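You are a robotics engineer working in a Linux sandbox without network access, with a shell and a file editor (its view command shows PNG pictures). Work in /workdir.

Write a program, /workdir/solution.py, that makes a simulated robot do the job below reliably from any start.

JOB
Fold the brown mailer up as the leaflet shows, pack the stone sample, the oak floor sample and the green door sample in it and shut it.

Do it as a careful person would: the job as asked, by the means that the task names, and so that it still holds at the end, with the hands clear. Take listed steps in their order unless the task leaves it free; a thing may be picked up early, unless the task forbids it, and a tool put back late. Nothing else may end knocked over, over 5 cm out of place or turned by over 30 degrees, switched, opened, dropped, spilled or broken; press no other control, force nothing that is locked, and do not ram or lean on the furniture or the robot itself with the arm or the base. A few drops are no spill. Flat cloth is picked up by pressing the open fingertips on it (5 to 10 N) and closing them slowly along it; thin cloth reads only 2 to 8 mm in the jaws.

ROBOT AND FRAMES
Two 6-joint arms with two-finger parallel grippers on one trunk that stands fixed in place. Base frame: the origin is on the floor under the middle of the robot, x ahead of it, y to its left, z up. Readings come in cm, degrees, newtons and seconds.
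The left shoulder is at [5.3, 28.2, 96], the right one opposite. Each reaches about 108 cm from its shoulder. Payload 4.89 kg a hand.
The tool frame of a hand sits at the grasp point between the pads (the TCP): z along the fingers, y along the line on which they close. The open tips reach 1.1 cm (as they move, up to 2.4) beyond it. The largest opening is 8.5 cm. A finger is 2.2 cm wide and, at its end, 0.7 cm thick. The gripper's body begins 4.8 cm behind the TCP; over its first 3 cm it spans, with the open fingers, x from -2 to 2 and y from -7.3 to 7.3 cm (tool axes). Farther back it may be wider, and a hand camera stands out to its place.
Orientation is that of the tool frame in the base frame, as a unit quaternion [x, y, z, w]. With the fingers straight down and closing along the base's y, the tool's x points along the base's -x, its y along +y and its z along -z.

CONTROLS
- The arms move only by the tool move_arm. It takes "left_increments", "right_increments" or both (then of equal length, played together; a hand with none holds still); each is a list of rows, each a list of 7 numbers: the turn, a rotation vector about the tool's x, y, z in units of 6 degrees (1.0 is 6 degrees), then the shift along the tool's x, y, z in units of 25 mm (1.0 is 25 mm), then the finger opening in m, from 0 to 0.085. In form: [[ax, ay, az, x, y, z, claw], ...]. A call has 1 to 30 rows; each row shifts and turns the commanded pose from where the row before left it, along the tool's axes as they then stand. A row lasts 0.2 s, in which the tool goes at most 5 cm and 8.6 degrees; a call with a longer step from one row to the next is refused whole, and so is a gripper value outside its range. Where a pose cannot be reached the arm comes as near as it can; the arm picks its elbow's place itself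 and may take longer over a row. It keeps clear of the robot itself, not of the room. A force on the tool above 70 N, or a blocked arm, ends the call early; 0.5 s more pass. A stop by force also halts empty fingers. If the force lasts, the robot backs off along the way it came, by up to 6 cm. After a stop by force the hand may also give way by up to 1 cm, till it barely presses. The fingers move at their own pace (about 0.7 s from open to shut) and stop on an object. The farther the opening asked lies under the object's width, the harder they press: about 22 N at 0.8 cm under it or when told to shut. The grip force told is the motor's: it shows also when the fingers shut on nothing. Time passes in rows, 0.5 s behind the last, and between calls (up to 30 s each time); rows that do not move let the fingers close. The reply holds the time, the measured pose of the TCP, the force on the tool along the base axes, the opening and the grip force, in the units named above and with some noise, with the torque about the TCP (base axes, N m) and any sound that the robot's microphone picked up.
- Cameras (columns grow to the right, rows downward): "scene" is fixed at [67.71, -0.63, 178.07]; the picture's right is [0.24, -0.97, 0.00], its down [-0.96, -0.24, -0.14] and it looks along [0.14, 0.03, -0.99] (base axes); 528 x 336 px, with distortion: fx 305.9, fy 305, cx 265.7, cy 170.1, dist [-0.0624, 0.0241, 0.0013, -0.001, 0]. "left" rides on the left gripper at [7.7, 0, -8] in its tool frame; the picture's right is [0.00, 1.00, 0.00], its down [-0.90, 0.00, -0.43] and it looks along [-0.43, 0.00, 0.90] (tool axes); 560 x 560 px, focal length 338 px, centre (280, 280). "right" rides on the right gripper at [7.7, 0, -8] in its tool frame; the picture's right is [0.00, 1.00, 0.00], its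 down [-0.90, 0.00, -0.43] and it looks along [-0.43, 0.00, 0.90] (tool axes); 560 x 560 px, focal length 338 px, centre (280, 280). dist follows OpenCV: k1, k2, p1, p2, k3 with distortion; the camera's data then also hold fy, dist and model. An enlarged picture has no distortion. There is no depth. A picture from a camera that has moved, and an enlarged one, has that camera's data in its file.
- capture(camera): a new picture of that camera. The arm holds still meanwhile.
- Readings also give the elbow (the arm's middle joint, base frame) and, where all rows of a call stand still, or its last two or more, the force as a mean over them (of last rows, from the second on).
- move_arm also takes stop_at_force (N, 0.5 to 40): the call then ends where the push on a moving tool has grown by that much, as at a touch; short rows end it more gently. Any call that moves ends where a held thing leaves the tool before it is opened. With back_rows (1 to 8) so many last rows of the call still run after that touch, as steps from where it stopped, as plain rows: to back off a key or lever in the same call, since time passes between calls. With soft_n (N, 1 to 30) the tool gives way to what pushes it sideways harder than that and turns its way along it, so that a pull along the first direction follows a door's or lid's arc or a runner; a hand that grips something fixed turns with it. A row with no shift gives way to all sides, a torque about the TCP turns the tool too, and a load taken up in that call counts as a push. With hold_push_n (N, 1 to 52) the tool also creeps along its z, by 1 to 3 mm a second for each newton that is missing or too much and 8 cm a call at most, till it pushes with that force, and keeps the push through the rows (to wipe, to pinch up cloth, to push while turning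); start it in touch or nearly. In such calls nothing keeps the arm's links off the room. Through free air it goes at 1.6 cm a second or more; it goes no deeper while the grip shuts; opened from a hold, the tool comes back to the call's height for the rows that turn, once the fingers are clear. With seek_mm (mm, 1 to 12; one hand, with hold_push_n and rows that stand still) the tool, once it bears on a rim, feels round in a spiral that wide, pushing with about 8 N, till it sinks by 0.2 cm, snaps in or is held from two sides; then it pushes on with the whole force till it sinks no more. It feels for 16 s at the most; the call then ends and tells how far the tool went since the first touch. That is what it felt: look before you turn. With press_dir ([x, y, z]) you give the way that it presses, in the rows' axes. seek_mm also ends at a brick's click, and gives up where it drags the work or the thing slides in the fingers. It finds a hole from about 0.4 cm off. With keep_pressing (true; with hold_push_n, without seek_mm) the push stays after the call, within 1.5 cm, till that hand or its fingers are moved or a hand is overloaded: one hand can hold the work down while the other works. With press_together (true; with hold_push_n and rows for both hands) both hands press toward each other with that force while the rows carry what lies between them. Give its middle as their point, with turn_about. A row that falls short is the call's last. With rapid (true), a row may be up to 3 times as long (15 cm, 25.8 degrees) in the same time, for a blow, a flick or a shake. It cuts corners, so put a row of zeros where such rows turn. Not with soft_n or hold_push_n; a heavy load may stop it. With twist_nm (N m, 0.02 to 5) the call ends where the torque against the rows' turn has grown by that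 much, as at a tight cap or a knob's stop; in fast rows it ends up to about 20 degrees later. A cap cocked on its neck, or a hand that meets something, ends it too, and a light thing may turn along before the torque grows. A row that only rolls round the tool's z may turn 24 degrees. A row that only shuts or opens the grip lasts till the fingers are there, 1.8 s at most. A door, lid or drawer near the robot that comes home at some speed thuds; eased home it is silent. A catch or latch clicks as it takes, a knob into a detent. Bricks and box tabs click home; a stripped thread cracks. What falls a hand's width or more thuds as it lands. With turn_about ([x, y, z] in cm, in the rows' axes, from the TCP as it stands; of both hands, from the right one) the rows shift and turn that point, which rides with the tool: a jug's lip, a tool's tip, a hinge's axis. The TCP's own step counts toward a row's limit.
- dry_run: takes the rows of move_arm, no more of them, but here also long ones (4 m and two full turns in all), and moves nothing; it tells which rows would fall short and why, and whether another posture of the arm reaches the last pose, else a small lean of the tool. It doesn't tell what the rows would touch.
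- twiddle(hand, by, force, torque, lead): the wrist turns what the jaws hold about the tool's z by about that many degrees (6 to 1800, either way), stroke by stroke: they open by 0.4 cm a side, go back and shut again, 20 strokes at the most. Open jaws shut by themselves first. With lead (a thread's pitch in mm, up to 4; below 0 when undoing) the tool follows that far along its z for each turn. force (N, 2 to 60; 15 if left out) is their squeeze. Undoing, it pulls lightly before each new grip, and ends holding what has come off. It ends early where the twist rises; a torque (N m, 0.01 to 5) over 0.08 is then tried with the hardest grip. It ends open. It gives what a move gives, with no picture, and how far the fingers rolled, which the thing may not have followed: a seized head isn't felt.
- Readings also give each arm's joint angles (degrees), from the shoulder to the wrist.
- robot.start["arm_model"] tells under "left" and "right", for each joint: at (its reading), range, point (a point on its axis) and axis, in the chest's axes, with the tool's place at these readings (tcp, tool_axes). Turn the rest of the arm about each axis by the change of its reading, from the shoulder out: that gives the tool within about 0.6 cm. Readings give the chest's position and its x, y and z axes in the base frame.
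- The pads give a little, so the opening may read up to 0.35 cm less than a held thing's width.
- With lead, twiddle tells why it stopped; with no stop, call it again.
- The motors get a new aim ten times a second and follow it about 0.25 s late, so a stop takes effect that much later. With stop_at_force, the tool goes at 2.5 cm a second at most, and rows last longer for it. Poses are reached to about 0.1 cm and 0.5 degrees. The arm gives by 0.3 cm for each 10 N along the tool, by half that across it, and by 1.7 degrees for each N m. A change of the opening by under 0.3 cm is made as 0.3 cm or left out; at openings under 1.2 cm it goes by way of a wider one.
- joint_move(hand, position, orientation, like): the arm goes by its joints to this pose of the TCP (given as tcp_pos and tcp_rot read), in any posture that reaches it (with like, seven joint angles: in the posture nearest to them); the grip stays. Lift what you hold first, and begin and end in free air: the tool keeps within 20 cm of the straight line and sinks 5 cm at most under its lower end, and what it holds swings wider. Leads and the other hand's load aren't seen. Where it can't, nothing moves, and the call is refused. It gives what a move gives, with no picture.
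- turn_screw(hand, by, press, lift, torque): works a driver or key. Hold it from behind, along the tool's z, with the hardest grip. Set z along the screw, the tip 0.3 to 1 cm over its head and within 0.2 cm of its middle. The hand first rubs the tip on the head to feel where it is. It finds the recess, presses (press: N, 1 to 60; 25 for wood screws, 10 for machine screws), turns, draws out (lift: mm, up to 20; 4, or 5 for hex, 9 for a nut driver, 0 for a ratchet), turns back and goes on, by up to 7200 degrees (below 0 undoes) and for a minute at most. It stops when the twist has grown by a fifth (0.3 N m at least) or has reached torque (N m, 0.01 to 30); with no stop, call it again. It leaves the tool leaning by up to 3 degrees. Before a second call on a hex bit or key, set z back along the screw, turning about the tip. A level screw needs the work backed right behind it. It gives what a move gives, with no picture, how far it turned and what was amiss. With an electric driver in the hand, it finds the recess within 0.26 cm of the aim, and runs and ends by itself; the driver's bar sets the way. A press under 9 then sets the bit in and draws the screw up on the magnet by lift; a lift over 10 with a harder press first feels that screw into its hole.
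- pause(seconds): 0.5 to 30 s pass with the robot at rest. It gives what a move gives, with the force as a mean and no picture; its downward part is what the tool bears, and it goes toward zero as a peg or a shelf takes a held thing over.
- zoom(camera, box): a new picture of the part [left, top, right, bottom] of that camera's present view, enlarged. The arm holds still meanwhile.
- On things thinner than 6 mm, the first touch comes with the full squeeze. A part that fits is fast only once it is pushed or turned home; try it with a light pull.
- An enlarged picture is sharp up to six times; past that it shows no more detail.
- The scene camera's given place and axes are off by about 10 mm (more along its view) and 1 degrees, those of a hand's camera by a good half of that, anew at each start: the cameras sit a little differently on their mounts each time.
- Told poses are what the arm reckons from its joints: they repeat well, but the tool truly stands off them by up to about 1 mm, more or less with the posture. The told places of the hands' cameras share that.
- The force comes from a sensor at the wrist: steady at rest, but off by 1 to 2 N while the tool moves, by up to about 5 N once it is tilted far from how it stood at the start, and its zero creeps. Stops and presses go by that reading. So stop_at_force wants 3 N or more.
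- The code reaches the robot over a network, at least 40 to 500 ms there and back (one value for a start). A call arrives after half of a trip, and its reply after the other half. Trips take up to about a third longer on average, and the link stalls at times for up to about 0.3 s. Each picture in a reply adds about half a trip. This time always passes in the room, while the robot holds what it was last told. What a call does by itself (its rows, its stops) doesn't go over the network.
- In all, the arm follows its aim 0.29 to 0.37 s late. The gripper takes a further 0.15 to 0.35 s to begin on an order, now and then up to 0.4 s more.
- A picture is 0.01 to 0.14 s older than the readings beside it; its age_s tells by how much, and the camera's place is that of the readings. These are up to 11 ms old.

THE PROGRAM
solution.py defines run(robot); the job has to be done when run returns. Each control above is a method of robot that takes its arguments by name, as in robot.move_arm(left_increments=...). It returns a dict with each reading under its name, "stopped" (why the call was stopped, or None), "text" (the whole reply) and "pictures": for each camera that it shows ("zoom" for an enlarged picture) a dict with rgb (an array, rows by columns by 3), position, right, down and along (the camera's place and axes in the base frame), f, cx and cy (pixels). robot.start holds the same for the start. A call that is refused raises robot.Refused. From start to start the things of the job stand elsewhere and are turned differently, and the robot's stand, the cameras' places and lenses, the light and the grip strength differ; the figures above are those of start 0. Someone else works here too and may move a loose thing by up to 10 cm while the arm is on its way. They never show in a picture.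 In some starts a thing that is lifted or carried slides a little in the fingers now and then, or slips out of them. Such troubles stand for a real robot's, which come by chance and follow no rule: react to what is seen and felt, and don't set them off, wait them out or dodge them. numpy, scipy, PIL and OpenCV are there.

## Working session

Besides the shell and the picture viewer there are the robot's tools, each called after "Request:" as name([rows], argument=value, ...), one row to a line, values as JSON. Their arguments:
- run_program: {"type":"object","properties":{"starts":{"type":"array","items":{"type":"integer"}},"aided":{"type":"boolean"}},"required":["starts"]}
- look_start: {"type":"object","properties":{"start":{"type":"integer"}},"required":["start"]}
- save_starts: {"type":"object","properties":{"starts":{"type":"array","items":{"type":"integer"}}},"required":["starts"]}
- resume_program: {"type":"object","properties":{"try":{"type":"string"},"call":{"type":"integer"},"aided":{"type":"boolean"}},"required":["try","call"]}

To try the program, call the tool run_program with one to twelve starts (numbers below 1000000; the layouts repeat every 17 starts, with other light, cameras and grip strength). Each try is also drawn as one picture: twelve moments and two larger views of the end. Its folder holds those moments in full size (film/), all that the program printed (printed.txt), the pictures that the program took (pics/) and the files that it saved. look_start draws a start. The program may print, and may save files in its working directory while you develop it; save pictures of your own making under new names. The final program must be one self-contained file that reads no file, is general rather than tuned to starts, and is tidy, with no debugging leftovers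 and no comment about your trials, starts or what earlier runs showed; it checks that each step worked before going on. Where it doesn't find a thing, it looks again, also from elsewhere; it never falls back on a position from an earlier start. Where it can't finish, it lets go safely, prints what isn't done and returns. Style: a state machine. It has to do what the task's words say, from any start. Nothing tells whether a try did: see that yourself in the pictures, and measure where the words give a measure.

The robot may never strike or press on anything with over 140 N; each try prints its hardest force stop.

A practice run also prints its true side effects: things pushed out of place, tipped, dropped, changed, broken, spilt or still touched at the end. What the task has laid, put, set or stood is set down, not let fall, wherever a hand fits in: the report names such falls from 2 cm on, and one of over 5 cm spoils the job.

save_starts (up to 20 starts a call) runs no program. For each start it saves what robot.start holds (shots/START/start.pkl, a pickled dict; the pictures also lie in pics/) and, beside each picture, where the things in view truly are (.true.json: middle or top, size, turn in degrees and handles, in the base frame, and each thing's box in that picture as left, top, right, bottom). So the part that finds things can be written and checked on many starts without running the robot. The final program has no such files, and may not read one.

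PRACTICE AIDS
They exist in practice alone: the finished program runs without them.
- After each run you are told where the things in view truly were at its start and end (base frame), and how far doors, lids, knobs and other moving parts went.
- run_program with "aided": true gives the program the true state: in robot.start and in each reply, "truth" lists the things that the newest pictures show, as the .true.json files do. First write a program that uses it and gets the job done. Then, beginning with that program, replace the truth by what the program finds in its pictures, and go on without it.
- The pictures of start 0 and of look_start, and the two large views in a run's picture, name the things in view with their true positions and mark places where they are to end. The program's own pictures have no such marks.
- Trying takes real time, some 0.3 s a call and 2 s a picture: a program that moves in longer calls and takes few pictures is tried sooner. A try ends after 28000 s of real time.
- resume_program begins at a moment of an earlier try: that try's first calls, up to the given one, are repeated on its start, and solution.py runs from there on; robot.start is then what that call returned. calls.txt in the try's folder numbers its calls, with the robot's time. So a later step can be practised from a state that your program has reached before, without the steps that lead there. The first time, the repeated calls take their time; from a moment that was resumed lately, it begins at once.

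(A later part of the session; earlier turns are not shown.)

```bash
cd /workdir; cat src/p5_job.py
```

```text
# ----------------------------------------------------------------------------------------- the job

def on_both_sides(part, angle):
    return {f'{name} {part}': angle for name in SIDES.values()}


class Job:
    """The state machine. Each state looks, acts, checks and returns the state that comes next."""

    TRIES = 4

    def __init__(self, robot):
        self.arms, self.eyes = Arms(robot), Eyes(robot)
        self.box = None
        self.folds, self.slack = {}, {}
        self.samples, self.packed, self.stack = {}, [], CARD
        self.ears_done, self.sides_done = set(), set()

    def run(self):
        state, failures = self.survey, Counter()
        while state:
            try:
                state = state()
            except Trouble as trouble:
                print(f'{state.__name__}: {trouble}')
                failures[state.__name__] += 1
                self.let_go()
                if failures[state.__name__] >= self.TRIES:
                    return

    def let_go(self):
        raise SystemExit

    # -- looking

    def rest_pose(self, hand):
        side = 1 if hand == 'left' else -1
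        return peek(Frame(self.eyes.table.frame.point([8, 0, 0]), 0), 108 * side, 32.5, 36, 32)

    def rest(self, *hands):
        self.arms.move({hand: [self.rest_pose(hand)] for hand in hands or HANDS}, step=5, turn=8.5)

    def expect(self, folds, slack=10):
        self.folds.update(folds)
        for name in folds:
            self.slack[name] = slack

    def look(self):
        """Finds the mailer anew, from the hands' places of rest."""
        self.rest()
        seen = self.eyes.mailer(self.box, self.folds, self.slack)
        if seen.support < 40:
            raise Trouble('the mailer is not to be seen')
        self.box, self.folds = seen.frame, seen.folds
        return seen

    # -- places on the table

    def on_table(self, x, y, yaw=0):
        table = self.eyes.table.frame
        return Frame(table.point([x, y, 0]), table.yaw + yaw)

    def edge_place(self):
        """Where one end of both long walls juts out over the table's edge."""
        return self.on_table(5.2, 1, 180)

    def turning_place(self, yaw):
        return Frame(self.on_table(11, -5).origin - rotation(Z, yaw) @ BLANK_MIDDLE, yaw)

    def work_place(self):
        """Where the front wall faces the robot and both hands get to every side."""
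        return self.on_table(max(6.8, 67 - self.eyes.table.frame.origin[0]), 3, -90)

    # -- states

    def survey(self):
        arms, eyes = self.arms, self.eyes
        arms.move({hand: [arms.pose(hand).raised(6).opened(0)] for hand in HANDS})
        self.box = eyes.first_look().frame
        x, y, _ = eyes.table.frame.local(self.box.point(BLANK_MIDDLE))
        middle, views = self.on_table(min(x, 14), np.clip(y, -6, 6)), []
        for left, right in ((170, -65), (65, -170)):
            arms.move({'left': [peek(middle, left, 14, 30, 5)], 'right': [peek(middle, right, 14, 30, 5)]})
            views += [eyes.view(hand) for hand in HANDS]
        self.rest()
        views += [eyes.view(camera) for camera in ('scene', *HANDS)]
        seen = eyes.calibrate(views, self.box)
        if seen.support < 500:
            raise Trouble('the blank is not clearly seen')
        self.box = seen.frame
        return self.clear_table

    def find_sample(self, name):
        """Looks from above, then from each side in turn."""
        mailer = Sighting(self.box, self.folds, 0)
        self.samples.pop(name, None)
        self.samples.update(self.eyes.samples(self.eyes.view('scene'), mailer))
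        for x, y in ((8, 36), (8, -36), (22, 28), (22, -28), (-4, 44), (-4, -44), (6, 12), (6, -12)):
            if name in self.samples:
                return self.samples[name]
            hand = 'left' if y > 0 else 'right'
            self.arms.move({hand: [self.on_table(x, y).hand(38 * Z, *leaning(10, 180), 8.5)]})
            self.samples.update(self.eyes.samples(self.eyes.view(hand), mailer))
            self.rest(hand)
        if name not in self.samples:
            raise Trouble(f'the {name} is not to be seen')
        return self.samples[name]

    def swept_area(self):
        """The map of where the blank and the fingers will pass close over the table."""
        edge, work = self.edge_place(), self.work_place()
        first, turn = self.turning_place(self.box.yaw), wrap(edge.yaw - self.box.yaw)
        shares, polygons = np.linspace(0, 1, 15), []
        for share in shares:
            for frame in (self.box.toward(first, share), self.turning_place(self.box.yaw + share * turn),
                          self.turning_place(edge.yaw).toward(edge, share)):
                polygons += outlines(frame, {})
            polygons += outlines(edge.toward(work, share), {'back wall': 90})
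        polygons.append(work.point([[-28, -7, 0], [28, -7, 0], [28, 7, 0], [-28, 7, 0]]))
        return polygons

    def clear_table(self):
        """Sets aside the samples that lie in the blank's way."""
        grid = Table.GRID
        for name in SAMPLES:
            self.find_sample(name) if name not in self.samples else None
        swept = self.swept_area()
        for name in SAMPLES:
            place = self.samples[name]
            length, width, _ = SAMPLES[name]
            outline = place.point(np.array([[-1, -1, 0], [1, -1, 0], [1, 1, 0], [-1, 1, 0]]) * [length / 2, width / 2, 0])
            if not (grid.cover(swept, 2) & grid.cover([outline])).any():
                continue
            points = grid.points(self.eyes.height)
            free = ~grid.cover(swept, 8.5) & self.eyes.table.holds(points, 8) & (points[..., 0] < 86)
            free &= (points[..., 1] * place.origin[1] > 0) & (np.abs(points[..., 1]) < 52)
            for other in self.samples.keys() - {name}:
                free &= np.linalg.norm(points - self.samples[other].origin, axis=-1) > 13.5
            if not free.any():
                raise Trouble(f'there is no room for the {name}')
            spot = Frame(min(points[free], key=lambda point: np.linalg.norm(point - place.origin)), 0)
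            hand = self.pick(name)
            self.arms.move({hand: [self.over_sample(spot, 4.5, 0)]}, step=3)
            self.set_down(hand, spot, 0)
            self.samples[name] = spot
            self.rest(hand)
        return self.align

    @staticmethod
    def over_sample(place, height, opening):
        return upright(place, height * Z, -X, 5).opened(opening)

    def pick(self, name):
        """Takes a sample across its width and lifts it a little. Returns the hand."""
        arms, place = self.arms, self.samples[name]
        hand = 'left' if place.origin[1] > 0 else 'right'
        for _ in range(3):
            if not arms.reaches(hand, self.over_sample(place, 12, 0)):
                place = self.draw_near(name, hand)
                continue
            arms.move({hand: [self.over_sample(place, 24, 8.5), self.over_sample(place, 12, 8.5)]})
            seen = self.eyes.samples(self.eyes.view(hand), Sighting(self.box, self.folds, 0)).get(name)
            if seen is None:
                arms.move({hand: [self.over_sample(place, 24, 8.5)]})
                self.rest(hand)
                self.find_sample(name)
                raise Trouble(f'the {name} is not where it was')
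            moved = np.linalg.norm(seen.origin - place.origin)
            place = self.samples[name] = Frame(seen.origin, place.yaw + wrap(seen.yaw - place.yaw, 180))
            if moved < 2.5:
                break
        arms.move({hand: [self.over_sample(place, 3.2, 7.6)]}, step=3)
        arms.feel({hand: [self.over_sample(place, 0.45, 7.6)]})
        arms.grip(hand, 0)
        if not 4.4 < arms.width(hand) < 5.4:
            raise Trouble(f'the {name} was missed')
        arms.move({hand: [self.over_sample(place, 4.5, 0)]}, step=2)
        return hand

    def draw_near(self, name, hand):
        """Presses a slanted finger on a far sample and draws it toward the robot."""
        arms, place = self.arms, Frame(self.samples[name].origin, 0)
        top = place.hand(SAMPLES[name][2] * Z + [0.6, 0, 0.9], *leaning(33, 180))
        arms.move({hand: [top.raised(14).moved(-10 * X), top.raised(3), top]}, step=3)
        arms.press([hand], 6)
        arms.move({hand: [arms.aim[hand].moved((88 - place.origin[0]) * X)]}, step=1.2, loaded=True)
        arms.lift_off([hand], 12)
        self.rest(hand)
        return self.find_sample(name)

    def set_down(self, hand, place, level):
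        """Lowers the held sample until it bears and lets go. Returns the height of its underside."""
        arms = self.arms
        arms.feel({hand: [self.over_sample(place, level + 1.2, 0)]})
        if not arms.move({hand: [self.over_sample(place, level - 0.6, 0)]}, step=0.3, touch=True,
                         stop_at_force=4):
            raise Trouble('the sample found nothing to rest on')
        height = arms.tip(hand)[2] - self.eyes.height - 0.45
        arms.move({hand: [arms.pose(hand).opened(6.6)] * 3})
        arms.move({hand: [arms.aim[hand].raised(13 - height)]})
        return height

    def align(self):
        """Slides and turns the blank under two fingers until it lies at the table's edge."""
        goal = self.edge_place()
        for _ in range(10):
            box = self.look().frame
            turn = wrap(goal.yaw - box.yaw)
            off = goal.local(box.origin)
            if abs(turn) < 3.5 and abs(off[0]) < 0.45 and abs(off[1]) < 2.5:
                return self.back_wall
            target = goal if abs(turn) < 20 else self.turning_place(box.yaw)
            shift = target.point(BLANK_MIDDLE) - box.point(BLANK_MIDDLE)
            self.slide(shift, 0 if np.linalg.norm(shift) > (9 if target is goal else 4) else turn)
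        raise Trouble('the blank does not come to lie at the edge')

    def slide(self, shift, turn):
        arms, middle = self.arms, self.box.point(BLANK_MIDDLE)
        sweep = np.clip(1.25 * turn + 2 * np.sign(turn), -60, 60)
        spread = (0, 11) if turn else (-4.5, 9.8)
        spread = (max(spread[0], 3 - self.eyes.table.frame.local(middle + shift)[0]), spread[1])

        def fingers(shares, height):
            frames = [Frame(middle + 1.05 * share * shift, sweep * (share - 0.5)) for share in shares]
            return {hand: [upright(frame, [spread[0], side * spread[1], height], -X) for frame in frames]
                    for hand, side in (('left', 1), ('right', -1))}

        arms.move(fingers([0], 18), step=5)
        arms.move(fingers([0], 3))
        arms.feel(fingers([0], 0.7))
        arms.press(HANDS, 18)
        arms.move(fingers(np.linspace(0, 1, 7)[1:], 0.7), step=1.2, loaded=True, hold_push_n=18)
        arms.lift_off(HANDS, 12)
        yaw = self.box.yaw + sweep / 1.25
        self.box = Frame(middle + shift - rotation(Z, yaw) @ BLANK_MIDDLE, yaw)

    def back_wall(self):
        """Lifts the lid by its jutting wing and creases the back wall far enough to stay upright."""
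        arms, box = self.arms, self.box
        below = box.hand([15, 24.5, -2], *leaning(40, 65))
        arms.move({'left': [hold_base(box, 14), hold_base(box, 3)], 'right': [below.raised(14), below.raised(7)]})
        arms.feel({'left': [hold_base(box, 0.7)]})
        arms.press(['left'], 35)
        arms.move({'right': [below, under_wing(box, 0, 0.8)]}, step=3)
        arms.move({'right': [under_wing(box, angle) for angle in range(0, 136, 15)]}, step=2)
        arms.wait(1.5)
        arms.move({'right': [under_wing(box, angle) for angle in (110, 85, 60, 42)]}, step=3)
        arms.move({'right': [behind_back_wall(box, 45, 7.9, 9, 62, 62), raising_back_wall(box, 55)]}, step=2)
        arms.move({'right': [raising_back_wall(box, angle) for angle in (60, 75, 90, 105, 120, 132)]}, step=1.5)
        for angle in (135, 145, 155, 163, 170, 176):
            arms.move({'right': [creasing_back_wall(box, angle)]}, step=0.8, turn=5, loaded=True)
            if np.linalg.norm(arms.force('right')) > 40:
                break
        arms.wait(4)
        arms.move({'right': [creasing_back_wall(box, angle) for angle in (160, 140, 120)]
                   + [raising_back_wall(box, angle) for angle in (100, 85, 70)]}, step=1, loaded=True)
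        arms.move({'right': [box.hand([5, 21, 10], *leaning(25, 75)), box.hand([5, 26, 26], *leaning(25, 75))]})
        arms.lift_off(['left'], 9)
        arms.move({'left': [box.hand([2, -16, 24], *leaning(30, -90))]})
        self.expect({'back wall': 90, 'lid': -15})
        self.expect(on_both_sides('back ear', -40), 25)
        self.expect({'tuck flap': 0, **on_both_sides('lid wing', 0)}, 6)
        self.look()
        return self.front_wall

    def front_wall(self):
        """Folds the front wall up by its jutting end and carries the mailer by it to the work place."""
        arms, box, work = self.arms, self.box, self.work_place()

        def pinch(frame, angle, lift=0.2):
            return pinch_front_wall(frame, 7.9, angle, 22, lift)

        if self.eyes.table.frame.local(box.point([7.9, -9, 0]))[0] > -1.9:
            raise Trouble('the front wall does not jut out')
        astride = pinch(box, 12, -0.9).opened(4)
        arms.move({'left': [box.hand([6, -16, 14], *leaning(45, -75), 4), astride.backed(5.5).raised(9),
                            astride.backed(5.5)]})
        arms.feel({'left': [astride]})
        arms.move({'left': [pinch(box, 12, 0.1)]})
        arms.wait(0.6)
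        self.confirm_card('left')
        arms.move({'left': [pinch(box, angle) for angle in (25, 40, 55, 70, 90)]}, turn=6)
        arms.move({'left': [pinch(box.toward(work, share), 90) for share in np.linspace(0, 1, 10)[1:]]},
                  step=2, turn=6)
        self.box = work
        arms.move({'left': [pinch(work, 110)] * 8})
        loose = pinch(work, 62, 0.1)
        arms.move({'left': [pinch(work, 90, 0.1), loose] + [loose.opened(4)] * 4 + [loose.opened(4).backed(9)]})
        self.expect({'front wall': 58})
        self.expect(on_both_sides('front ear', 0), 6)
        return self.ears

    def confirm_card(self, hand, layers=1):
        if abs(self.arms.width(hand) - layers * CARD) > 0.12 + 0.1 * layers:
            raise Trouble(f'the {hand} hand does not hold the card')

    def take_front_wall(self, side):
        arms, hand = self.arms, SIDES[-side]
        astride = hold_front_wall(self.box, side, np.clip(self.folds['front wall'], 45, 90)).opened(5)
        arms.move({hand: [astride.backed(11), astride.backed(4.5)]})
        arms.feel({hand: [astride]})
        arms.grip(hand, 0)
        self.confirm_card(hand)
        arms.move({hand: [hold_front_wall(self.box, side)]}, turn=6)

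    def leave_front_wall(self, side):
        angle = 90 if self.sides_done else 65
        hold = hold_front_wall(self.box, side, angle)
        self.arms.move({SIDES[-side]: [hold] + [hold.opened(3.5)] * 4 + [hold.opened(3.5).backed(12)]})

    def ears(self):
        """Folds the two ears of one side right over, so that they stay in."""
        arms, box = self.arms, self.look().frame
        side = 1 if 1 not in self.ears_done else -1
        hand = SIDES[side]
        self.take_front_wall(side)
        for end, first in ((1, -50), (-1, 0)):
            ready, clear = on_ear(box, side, end, first, 2.2), on_ear(box, side, end, 90, 1)
            arms.move({hand: [ready.backed(14), ready.backed(6)]})
            arms.feel({hand: [ready]})
            arms.move({hand: [on_ear(box, side, end, angle) for angle in range(first, 176, 25)]}, step=1.5)
            arms.wait(2)
            arms.move({hand: [on_ear(box, side, end, 140), on_ear(box, side, end, 110), clear,
                              clear.backed(10)]}, step=3)
        self.rest(hand)
        self.leave_front_wall(side)
        self.expect({f'{hand} back ear': 97, f'{hand} front ear': 97})
        self.ears_done.add(side)
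        return self.side_wall if len(self.ears_done) == 2 else self.ears

    def side_wall(self):
        """Raises one side wall, rolls its inner wall over the ears and presses the tabs home."""
        arms, box = self.arms, self.look().frame
        side = 1 if 1 not in self.sides_done else -1
        hand, holder = SIDES[side], SIDES[-side]

        def tipped(angle):
            return hold_front_wall(box, side).turned(box.point([-side * BASE_X, 0, 0]), box.axes[:, 1], -side * angle)

        self.take_front_wall(side)
        outside = beside(box, side, 26, 3.5, 40, 0)
        arms.move({hand: [outside.raised(12), outside], holder: [tipped(0), tipped(12)]})
        arms.move({hand: [under_side_flap(box, side, 22)]}, step=2)
        arms.move({hand: [under_side_flap(box, side, angle) for angle in (35, 50, 60)],
                   holder: [tipped(6), tipped(0)]}, step=2)
        arms.move({hand: [under_side_flap(box, side, angle, 5) for angle in (60, 60, 70, 80, 90)]}, step=2)
        arms.move({hand: [rolling_inner_wall(box, side, angle) for angle in range(15, 91, 15)]}, step=1)
        arms.move({hand: [beside(box, side, 5, 3.2, 0, 5)]}, step=1)
        for opening, x in ((3.5, 8.5), (2, 9.2), (0, 9.48)):
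            arms.move({hand: [upright(box, [side * x, 0, 2.6], opening=opening)] * 3}, step=1)
        self.confirm_card(hand, 3)
        above = upright(box, [side * 9.48, 0, WALL + 1])
        arms.move({hand: [upright(box, [side * 9.48, 0, 2.6], opening=4)] * 4 + [above.raised(2).opened(4)]})
        arms.grip(hand, 0)
        arms.move({hand: [above]}, step=1)
        arms.press([hand], 26, rows=7, keep=False)
        arms.lift_off([hand], 6)
        arms.move({hand: [upright(box, [side * 20, -4, 18])]})
        self.sides_done.add(side)
        self.rest(hand)
        self.leave_front_wall(side)
        self.expect({f'{hand} {part}': 90 for part in ('outer wall', 'wall top', 'inner wall', 'back ear', 'front ear')}, 0.5)
        self.expect({'front wall': 90, 'back wall': 90}, 1.5)
        return self.pack if len(self.sides_done) == 2 else self.side_wall

    def pack(self):
        """Lays the next sample in the middle of the box, on top of those that are in."""
        arms, box = self.arms, self.look().frame
        name = next(name for name in SAMPLES if name not in self.packed)
        self.find_sample(name)
        hand = self.pick(name)
        side = 1 if hand == 'right' else -1
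        place = Frame(box.point([0, 0.5, 0]), box.yaw + 90)
        arms.move({hand: [self.over_sample(Frame(box.point([24 * side, 0, 0]), place.yaw), 9, 0),
                          self.over_sample(place, 9, 0), self.over_sample(place, 7.5, 0)]}, step=3)
        self.stack = self.set_down(hand, place, self.stack) + SAMPLES[name][2]
        arms.move({hand: [upright(box, [18 * side, -5, 18], opening=5)]})
        self.packed.append(name)
        return self.shut if len(self.packed) == len(SAMPLES) else self.pack

    FORK = ((0, 4.1, 0.6), (2, 4.1, 0.5), (2.6, 3, 0.3), (3, 1.6, 0.1))

    def fold_wing(self, side):
        """Bends the held wing forward, then squeezes it flat against the lid and keeps hold."""
        arms, box, hand = self.arms, self.box, SIDES[side]
        arms.move({hand: [pinch_wing(box, side, angle) for angle in range(20, 121, 20)]}, turn=7)
        arms.wait(1)
        loose = pinch_wing(box, side, 62)
        arms.move({hand: [pinch_wing(box, side, 100), pinch_wing(box, side, 80), loose] + [loose.opened(4)] * 3
                   + [loose.opened(4).backed(6.3), pinch_wing(box, side, 30).opened(4.1).backed(7.8),
                      fork_lid(box, side, -5.5, 4.1, 0.6)]})
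        arms.move({hand: [fork_lid(box, side, *self.FORK[0])]}, step=1.5)
        arms.move({hand: [fork_lid(box, side, *stage) for stage in self.FORK[1:]]}, step=0.7)
        arms.move({hand: [hold_lid(box, side)]})
        arms.wait(1.5)
        self.confirm_card(hand, 2.5)

    def shut(self):
        """Folds the wings and the tuck flap and shuts the lid with all three inside the walls."""
        arms, box = self.arms, self.look().frame
        wings = {hand: pinch_wing(box, side, 0) for side, hand in SIDES.items()}
        arms.move({hand: [pose.opened(8.5).backed(9).raised(4), pose.opened(8.5).backed(7), pose.opened(8.5)]
                   for hand, pose in wings.items()})
        arms.move({hand: [pose] for hand, pose in wings.items()})
        for hand in HANDS:
            self.confirm_card(hand)
        self.fold_wing(-1)
        self.fold_wing(1)
        clear = fork_lid(box, 1, -4, 4.1, 0.6)
        arms.move({'right': [fork_lid(box, 1, *stage) for stage in self.FORK[:0:-1]] + [clear]}, step=1.5)
        arms.move({'right': [upright(box, [20, -2, 26])]})
        arms.move({'left': [hold_lid(box, -1, rise) for rise in range(100, 44, -11)]}, step=1.5)
        arms.move({'right': [on_tuck(box, 45, 0, 4.3, 3).raised(4), on_tuck(box, 45, 0, 4.3, 2)]})
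        stages = ((45, 0, 4.3), (45, 25, 4.3), (45, 50, 4.3), (44, 70, 4.3), (42, 92, 4.3), (38, 118, 4.1),
                  (32, 121, 3.9), (27, 122, 3.7), (21, 119, 3.1))
        for part in (stages[:6], stages[6:]):
            arms.move({'right': [on_tuck(box, *stage) for stage in part],
                       'left': [hold_lid(box, -1, stage[0]) for stage in part]}, step=1.2)
        away = on_tuck(box, *stages[-1], 2)
        arms.move({'right': [away, away.raised(5), on_lid(box, 21, 1.5), on_lid(box, 21)]}, step=2)
        arms.move({'left': [fork_lid(box, -1, 3, 1.4, 0.6, 21)] * 3 + [fork_lid(box, -1, -4, 1.4, 0.6, 21)]}, step=1.5)
        arms.move({'right': [on_lid(box, rise) for rise in (12, 4, 0)]}, step=0.7)
        arms.press(['right'], 12, rows=5, keep=False)
        arms.lift_off(['right'], 10)
        arms.move({'left': [fork_lid(box, -1, -8, 1.4, 0.6, 21).raised(10)]})
        self.expect({'lid': 91, 'tuck flap': 89, **on_both_sides('lid wing', 100)}, 3)
        self.look()
        return None


def run(robot):
    Job(robot).run()
```

```bash
cd /workdir; cat src/d_log.py src/d_x.py
```

```text
# ===== dev hooks =====
import pickle, traceback
np.set_printoptions(precision=2, suppress=True, linewidth=220)
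TRUTH={}; SHOTS=[]; LOG=open('log.txt','w'); STATE=['']
def log(*a): print(*a,file=LOG,flush=True)
def note(r):
    for t in r.get('truth') or []: TRUTH[t['name'].replace('brown mailer ','')]=t
    return r
def short(n): return ''.join(w[0].upper() if w in HANDS else w[:2] for w in n.split())
def brief(): return ' '.join(f"{short(n)}={t['now']:.0f}" for n,t in sorted(TRUTH.items()) if abs(t.get('now',0))>2.5)
def _view(self,camera):
    r=note(self.robot.capture(camera=camera)); p=r['pictures'][camera]
    SHOTS.append(dict(state=STATE[0],camera=camera,clock=r.get('clock'),truth=dict(TRUTH),picture={**p,'rgb':cv2.imencode('.png',p['rgb'])[1]}))
    return View(camera,p,self.mounts)
Eyes.view=_view
_call=Arms.call
def call(self,control,**kw):
    _call(self,control,**kw); r=note(self.reading); J=JOB[0]
    where=[f for f in traceback.extract_stack() if f.name in vars(Job)][-1]
    B=J.box or Frame([0,0,74],0); hs=[h for h in HANDS if h+'_increments' in kw] or HANDS
    m=TRUTH.get('brown mailer'); d=f"box{B.local(np.array(m['centre']))[:2].round(1)}{wrap(m['yaw']-B.yaw):.0f}" if m else ''
    log(f"{r['clock']:.1f} {where.name}:{where.lineno}",*[f"{h[0]}{B.local(self.tip(h)).round(1)} F{(self.force(h)@B.axes).round(0)} w{self.width(h)}" for h in hs],d,brief(),r['stopped'] or '',r.get('heard') or '')
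Arms.call=call
_mailer=Eyes.mailer
def mailer(self,near,folds,slack,**kw):
    s=_mailer(self,near,folds,slack,**kw); m=TRUTH.get('brown mailer')
    SHOTS[-1]['look']=(near.origin,near.yaw,dict(folds),dict(slack))
    e=f"err {s.frame.origin[:2]-m['centre'][:2]} {wrap(s.frame.yaw-m['yaw']):.1f}" if m else ''
    log('LOOK',STATE[0],s.frame.origin.round(1),f'{s.frame.yaw:.1f}',e,'n',s.support,*[f"{short(n)}={s.folds[n]:.0f}"+(f"/{TRUTH[n]['now']:.0f}" if n in TRUTH else '') for n in slack if slack[n]>2])
    return s
Eyes.mailer=mailer
_cal=Eyes.calibrate
def cal(self,views,frame):
    s=_cal(self,views,frame); m=TRUTH.get('brown mailer')
    log('CAL',s.frame.origin,s.frame.yaw,s.support,m and (m['centre'],m['yaw']),'edge',self.table.frame.origin,self.table.frame.yaw); return s
Eyes.calibrate=cal
_sam=Eyes.samples
def sam(self,view,mailer):
    f=_sam(self,view,mailer)
    log('SAMPLES',view.camera,*[f"{n[:3]} {p.origin[:2].round(1)}"+(f" err {p.origin[:2]-TRUTH[n]['centre'][:2]} {wrap(p.yaw-TRUTH[n]['yaw'],180):.0f}" if n in TRUTH else '') for n,p in f.items()]); return f
Eyes.samples=sam
JOB=[None]
def _wrap(name):
    f=getattr(Job,name)
    def g(self):
        STATE[0]=name; log('STATE',name)
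        if name==STOP_AT: return None
        try: return f(self)
        except Trouble as t: log('TROUBLE',t); raise
    g.__name__=name; setattr(Job,name,g)
for _n in ('survey','clear_table','align','back_wall','front_wall','ears','side_wall','pack','shut'): _wrap(_n)
STOP_AT=None
def run(robot):
    note(robot.start); JOB[0]=J=Job(robot)
    try: J.run()
    except SystemExit: pass
    finally:
        pickle.dump(dict(shots=SHOTS,mounts=J.eyes.mounts,height=J.eyes.height),open('shots.pkl','wb')); print('END',STATE[0],brief())
_r=Arms.reaches
def reaches(self,hand,pose):
    r=self.robot.dry_run(**{hand+'_increments':[self.row(self.aim[hand],pose)]}); log('DRY',pose.point,{k:v for k,v in r.items() if k not in('truth','pictures')}); return _r(self,hand,pose)
Arms.reaches=reaches
```

Request:
run_program(starts=[14,0], aided=true)

```text
start 14: the program ran to its end; ended at 322 s after 171 calls; force stops 0; side effects: none; picture: runs/039_start14/film.png
truly, at the start (base frame, cm): brown mailer middle [88.9, 8.2, 74.1], turned 101.0 degrees; stone sample middle [67.0, 38.3, 74.9], turned 35.0 degrees; brown mailer inside top [88.5, 8.1, 74.3], turned 101.0 degrees; oak floor sample middle [72.9, -37.1, 74.8], turned 125.0 degrees; green door sample middle [77.8, 42.3, 74.8], turned 27.0 degrees; brown mailer left lid wing middle [72.9, -6.3, 74.1], turned to 0.0 degrees (shut 90.0, open 0.0); brown mailer tuck flap middle [62.2, 2.8, 74.1], turned to -0.0 degrees (shut 90.0, open 0.0); brown mailer lid middle [70.8, 4.5, 74.1], turned to -0.0 degrees (shut 90.0, open 0.0); brown mailer right lid wing middle [68.6, 15.3, 74.1], turned to 0.0 degrees (shut 90.0, open 0.0); brown mailer left back ear middle [82.3, -5.7, 74.1], turned to 0.0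 degrees (shut 90.0, open 0.0); brown mailer right back ear middle [77.5, 18.3, 74.1], turned to 0.0 degrees (shut 90.0, open 0.0); brown mailer right inner wall middle [85.0, 27.7, 74.1], turned to 0.0 degrees (shut 90.0, open 0.0); brown mailer right wall top middle [85.7, 24.3, 74.1], turned to 0.0 degrees (shut 90.0, open 0.0); brown mailer right outer wall middle [86.3, 20.9, 74.1], turned to 0.0 degrees (shut 90.0, open 0.0); brown mailer back wall middle [79.8, 6.3, 74.1], turned to -0.0 degrees (shut 90.0, open 0.0); brown mailer left inner wall middle [92.8, -11.4, 74.1], turned to 0.0 degrees (shut 90.0, open 0.0)
truly, at the end (base frame, cm): brown mailer middle [68.1, 2.9, 74.1], turned -93.0 degrees; stone sample middle [67.0, 38.3, 74.9], turned 35.0 degrees; brown mailer inside top [68.5, 2.9, 74.3], turned -93.0 degrees; oak floor sample middle [72.9, -37.1, 74.8], turned 125.0 degrees; green door sample middle [77.8, 42.3, 74.8], turned 27.0 degrees; brown mailer right front ear middle [61.3, -6.3, 78.2], turned to 89.5 degrees (shut 90.0, open 0.0); brown mailer front wall middle [59.7, 3.3, 76.3], turned to 44.7 degrees (shut 90.0, open 0.0); brown mailer right inner wall middle [67.5, -8.7, 81.4], turned to 59.9 degrees (shut 90.0, open 0.0); brown mailer right outer wall middle [67.5, -9.0, 76.5], turned to 48.0 degrees (shut 90.0, open 0.0); brown mailer right wall top middle [67.4, -11.2, 79.2], turned to 34.8 degrees (shut 90.0, open 0.0); brown mailer right back ear middle [71.4, -6.8, 77.5], turned to 89.2 degrees (shut 90.0, open 0.0); brown mailer back wall middle [74.6, 2.6, 77.3], turned to 83.6 degrees (shut 90.0, open 0.0); brown mailer left front ear middle [62.2, 12.4, 78.2], turned to 96.8 degrees (shut 90.0, open 0.0); brown mailer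 right lid wing middle [76.9, -8.6, 86.0], turned to 1.3 degrees (shut 90.0, open 0.0); brown mailer lid middle [77.4, 2.5, 85.9], turned to -17.7 degrees (shut 90.0, open 0.0); brown mailer left back ear middle [72.3, 11.9, 77.5], turned to 95.6 degrees (shut 90.0, open 0.0)
truly, parts that move: brown mailer left lid wing turns from 90 (shut) to 0 (open) degrees: 0 at the start, 0 to 0.4 on the way, 0.4 at the end; brown mailer tuck flap turns from 90 (shut) to 0 (open) degrees: -0 at the start, -3.2 to -0 on the way, -1.3 at the end; brown mailer lid turns from 90 (shut) to 0 (open) degrees: -0 at the start, -38.6 to 6.7 on the way, -17.7 at the end; brown mailer right lid wing turns from 90 (shut) to 0 (open) degrees: 0 at the start, 0 to 5.4 on the way, 1.3 at the end; brown mailer left back ear turns from 90 (shut) to 0 (open) degrees: 0 at the start, -78.8 to 170.6 on the way, 95.6 at the end; brown mailer right back ear turns from 90 (shut) to 0 (open) degrees: 0 at the start, -78.8 to 171.3 on the way, 89.2 at the end; brown mailer right inner wall turns from 90 (shut) to 0 (open) degrees: 0 at the start, 0 to 115.3 on the way, 59.9 at the end; brown mailer right wall top turns from 90 (shut) to 0 (open) degrees: 0 at the start, 0 to 69.5 on the way, 34.8 at the end
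side_wall: the right hand does not hold the card
END side_wall bawa=84 frwa=45 Lbaea=96 Lfrea=97 li=-18 Rbaea=89 Rfrea=90 Rinwa=60 Rouwa=48 Rwato=35

start 0: the program ran to its end; ended at 259 s after 134 calls; force stops 0; side effects: none; picture: runs/039_start0/film.png
truly, at the start (base frame, cm): brown mailer middle [72.8, -2.3, 74.1], turned -83.0 degrees; stone sample middle [88.5, 26.2, 74.9], turned 67.0 degrees; brown mailer inside top [73.2, -2.3, 74.3], turned -83.0 degrees; oak floor sample middle [86.1, -29.5, 74.8], turned -157.0 degrees; green door sample middle [76.3, 27.8, 74.8], turned 8.0 degrees; brown mailer right front ear middle [65.2, -15.6, 74.1], turned to -0.0 degrees (shut 90.0, open 0.0); brown mailer right inner wall middle [75.2, -22.1, 74.1], turned to 0.0 degrees (shut 90.0, open 0.0); brown mailer right wall top middle [74.8, -18.7, 74.1], turned to 0.0 degrees (shut 90.0, open 0.0); brown mailer right outer wall middle [74.4, -15.2, 74.1], turned to 0.0 degrees (shut 90.0, open 0.0); brown mailer front wall middle [63.6, -3.4, 74.1], turned to 0.0 degrees (shut 90.0, open 0.0); brown mailer left inner wall middle [70.5, 17.4, 74.1], turned to 0.0 degrees (shut 90.0, open 0.0); brown mailer left front ear middle [62.3, 8.7, 74.1], turned to -0.0 degrees (shut 90.0, open 0.0); brown mailer right back ear middle [83.4, -13.4, 74.1], turned to 0.0 degrees (shut 90.0, open 0.0); brown mailer left wall top middle [70.9, 14.0, 74.1], turned to 0.0 degrees (shut 90.0, open 0.0); brown mailer left outer wall middle [71.3, 10.6, 74.1], turned to 0.0 degrees (shut 90.0, open 0.0); brown mailer back wall middle [82.1, -1.2, 74.1], turned to -0.0 degrees (shut 90.0, open 0.0)
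truly, at the end (base frame, cm): brown mailer middle [69.3, 2.7, 74.1], turned -91.0 degrees; stone sample middle [88.5, 26.2, 74.9], turned 67.0 degrees; brown mailer inside top [69.7, 2.7, 74.3], turned -91.0 degrees; oak floor sample middle [85.2, -36.7, 74.8], turned 180.0 degrees; green door sample middle [80.8, 38.0, 74.8], turned 0.0 degrees; brown mailer front wall middle [61.0, 2.9, 76.4], turned to 45.1 degrees (shut 90.0, open 0.0); brown mailer left front ear middle [61.3, 15.1, 76.3], turned to 0.0 degrees (shut 90.0, open 0.0); brown mailer left outer wall middle [69.6, 15.7, 74.2], turned to 0.0 degrees (shut 90.0, open 0.0); brown mailer left wall top middle [69.7, 19.2, 74.2], turned to 0.1 degrees (shut 90.0, open 0.0); brown mailer back wall middle [75.8, 2.5, 77.3], turned to 84.2 degrees (shut 90.0, open 0.0); brown mailer left inner wall middle [69.8, 22.6, 74.2], turned to 0.0 degrees (shut 90.0, open 0.0); brown mailer left back ear middle [77.9, 14.0, 77.0], turned to -42.9 degrees (shut 90.0, open 0.0); brown mailer left lid wing middle [78.7, 13.5, 86.0], turned to 0.2 degrees (shut 90.0, open 0.0); brown mailer right front ear middle [60.8, -9.3, 76.3], turned to 0.2 degrees (shut 90.0, open 0.0); brown mailer lid middle [78.4, 2.5, 85.9], turned to -17.2 degrees (shut 90.0, open 0.0); brown mailer right outer wall middle [69.0, -10.3, 74.2], turned to 0.4 degrees (shut 90.0, open 0.0)
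truly, parts that move: brown mailer right front ear turns from 90 (shut) to 0 (open) degrees: -0 at the start, -0 to 0.2 on the way, 0.2 at the end; brown mailer right inner wall turns from 90 (shut) to 0 (open) degrees: 0 at the start, 0 to 0 on the way, 0 at the end; brown mailer right wall top turns from 90 (shut) to 0 (open) degrees: 0 at the start, 0 to 0 on the way, 0 at the end; brown mailer right outer wall turns from 90 (shut) to 0 (open) degrees: 0 at the start, -0.3 to 0.5 on the way, 0.4 at the end; brown mailer front wall turns from 90 (shut) to 0 (open) degrees: 0 at the start, 0 to 107.8 on the way, 45.1 at the end; brown mailer left inner wall turns from 90 (shut) to 0 (open) degrees: 0 at the start, 0 to 0.1 on the way, 0 at the end; brown mailer left front ear turns from 90 (shut) to 0 (open) degrees: -0 at the start, -0 to -0 on the way, 0 at the end; brown mailer right back ear turns from 90 (shut) to 0 (open) degrees: 0 at the start, -77.9 to 0.2 on the way, -42.9 at the end
ears: the left hand does not hold the card
END ears bawa=84 frwa=45 Lbaea=-43 li=-17 Rbaea=-43
```

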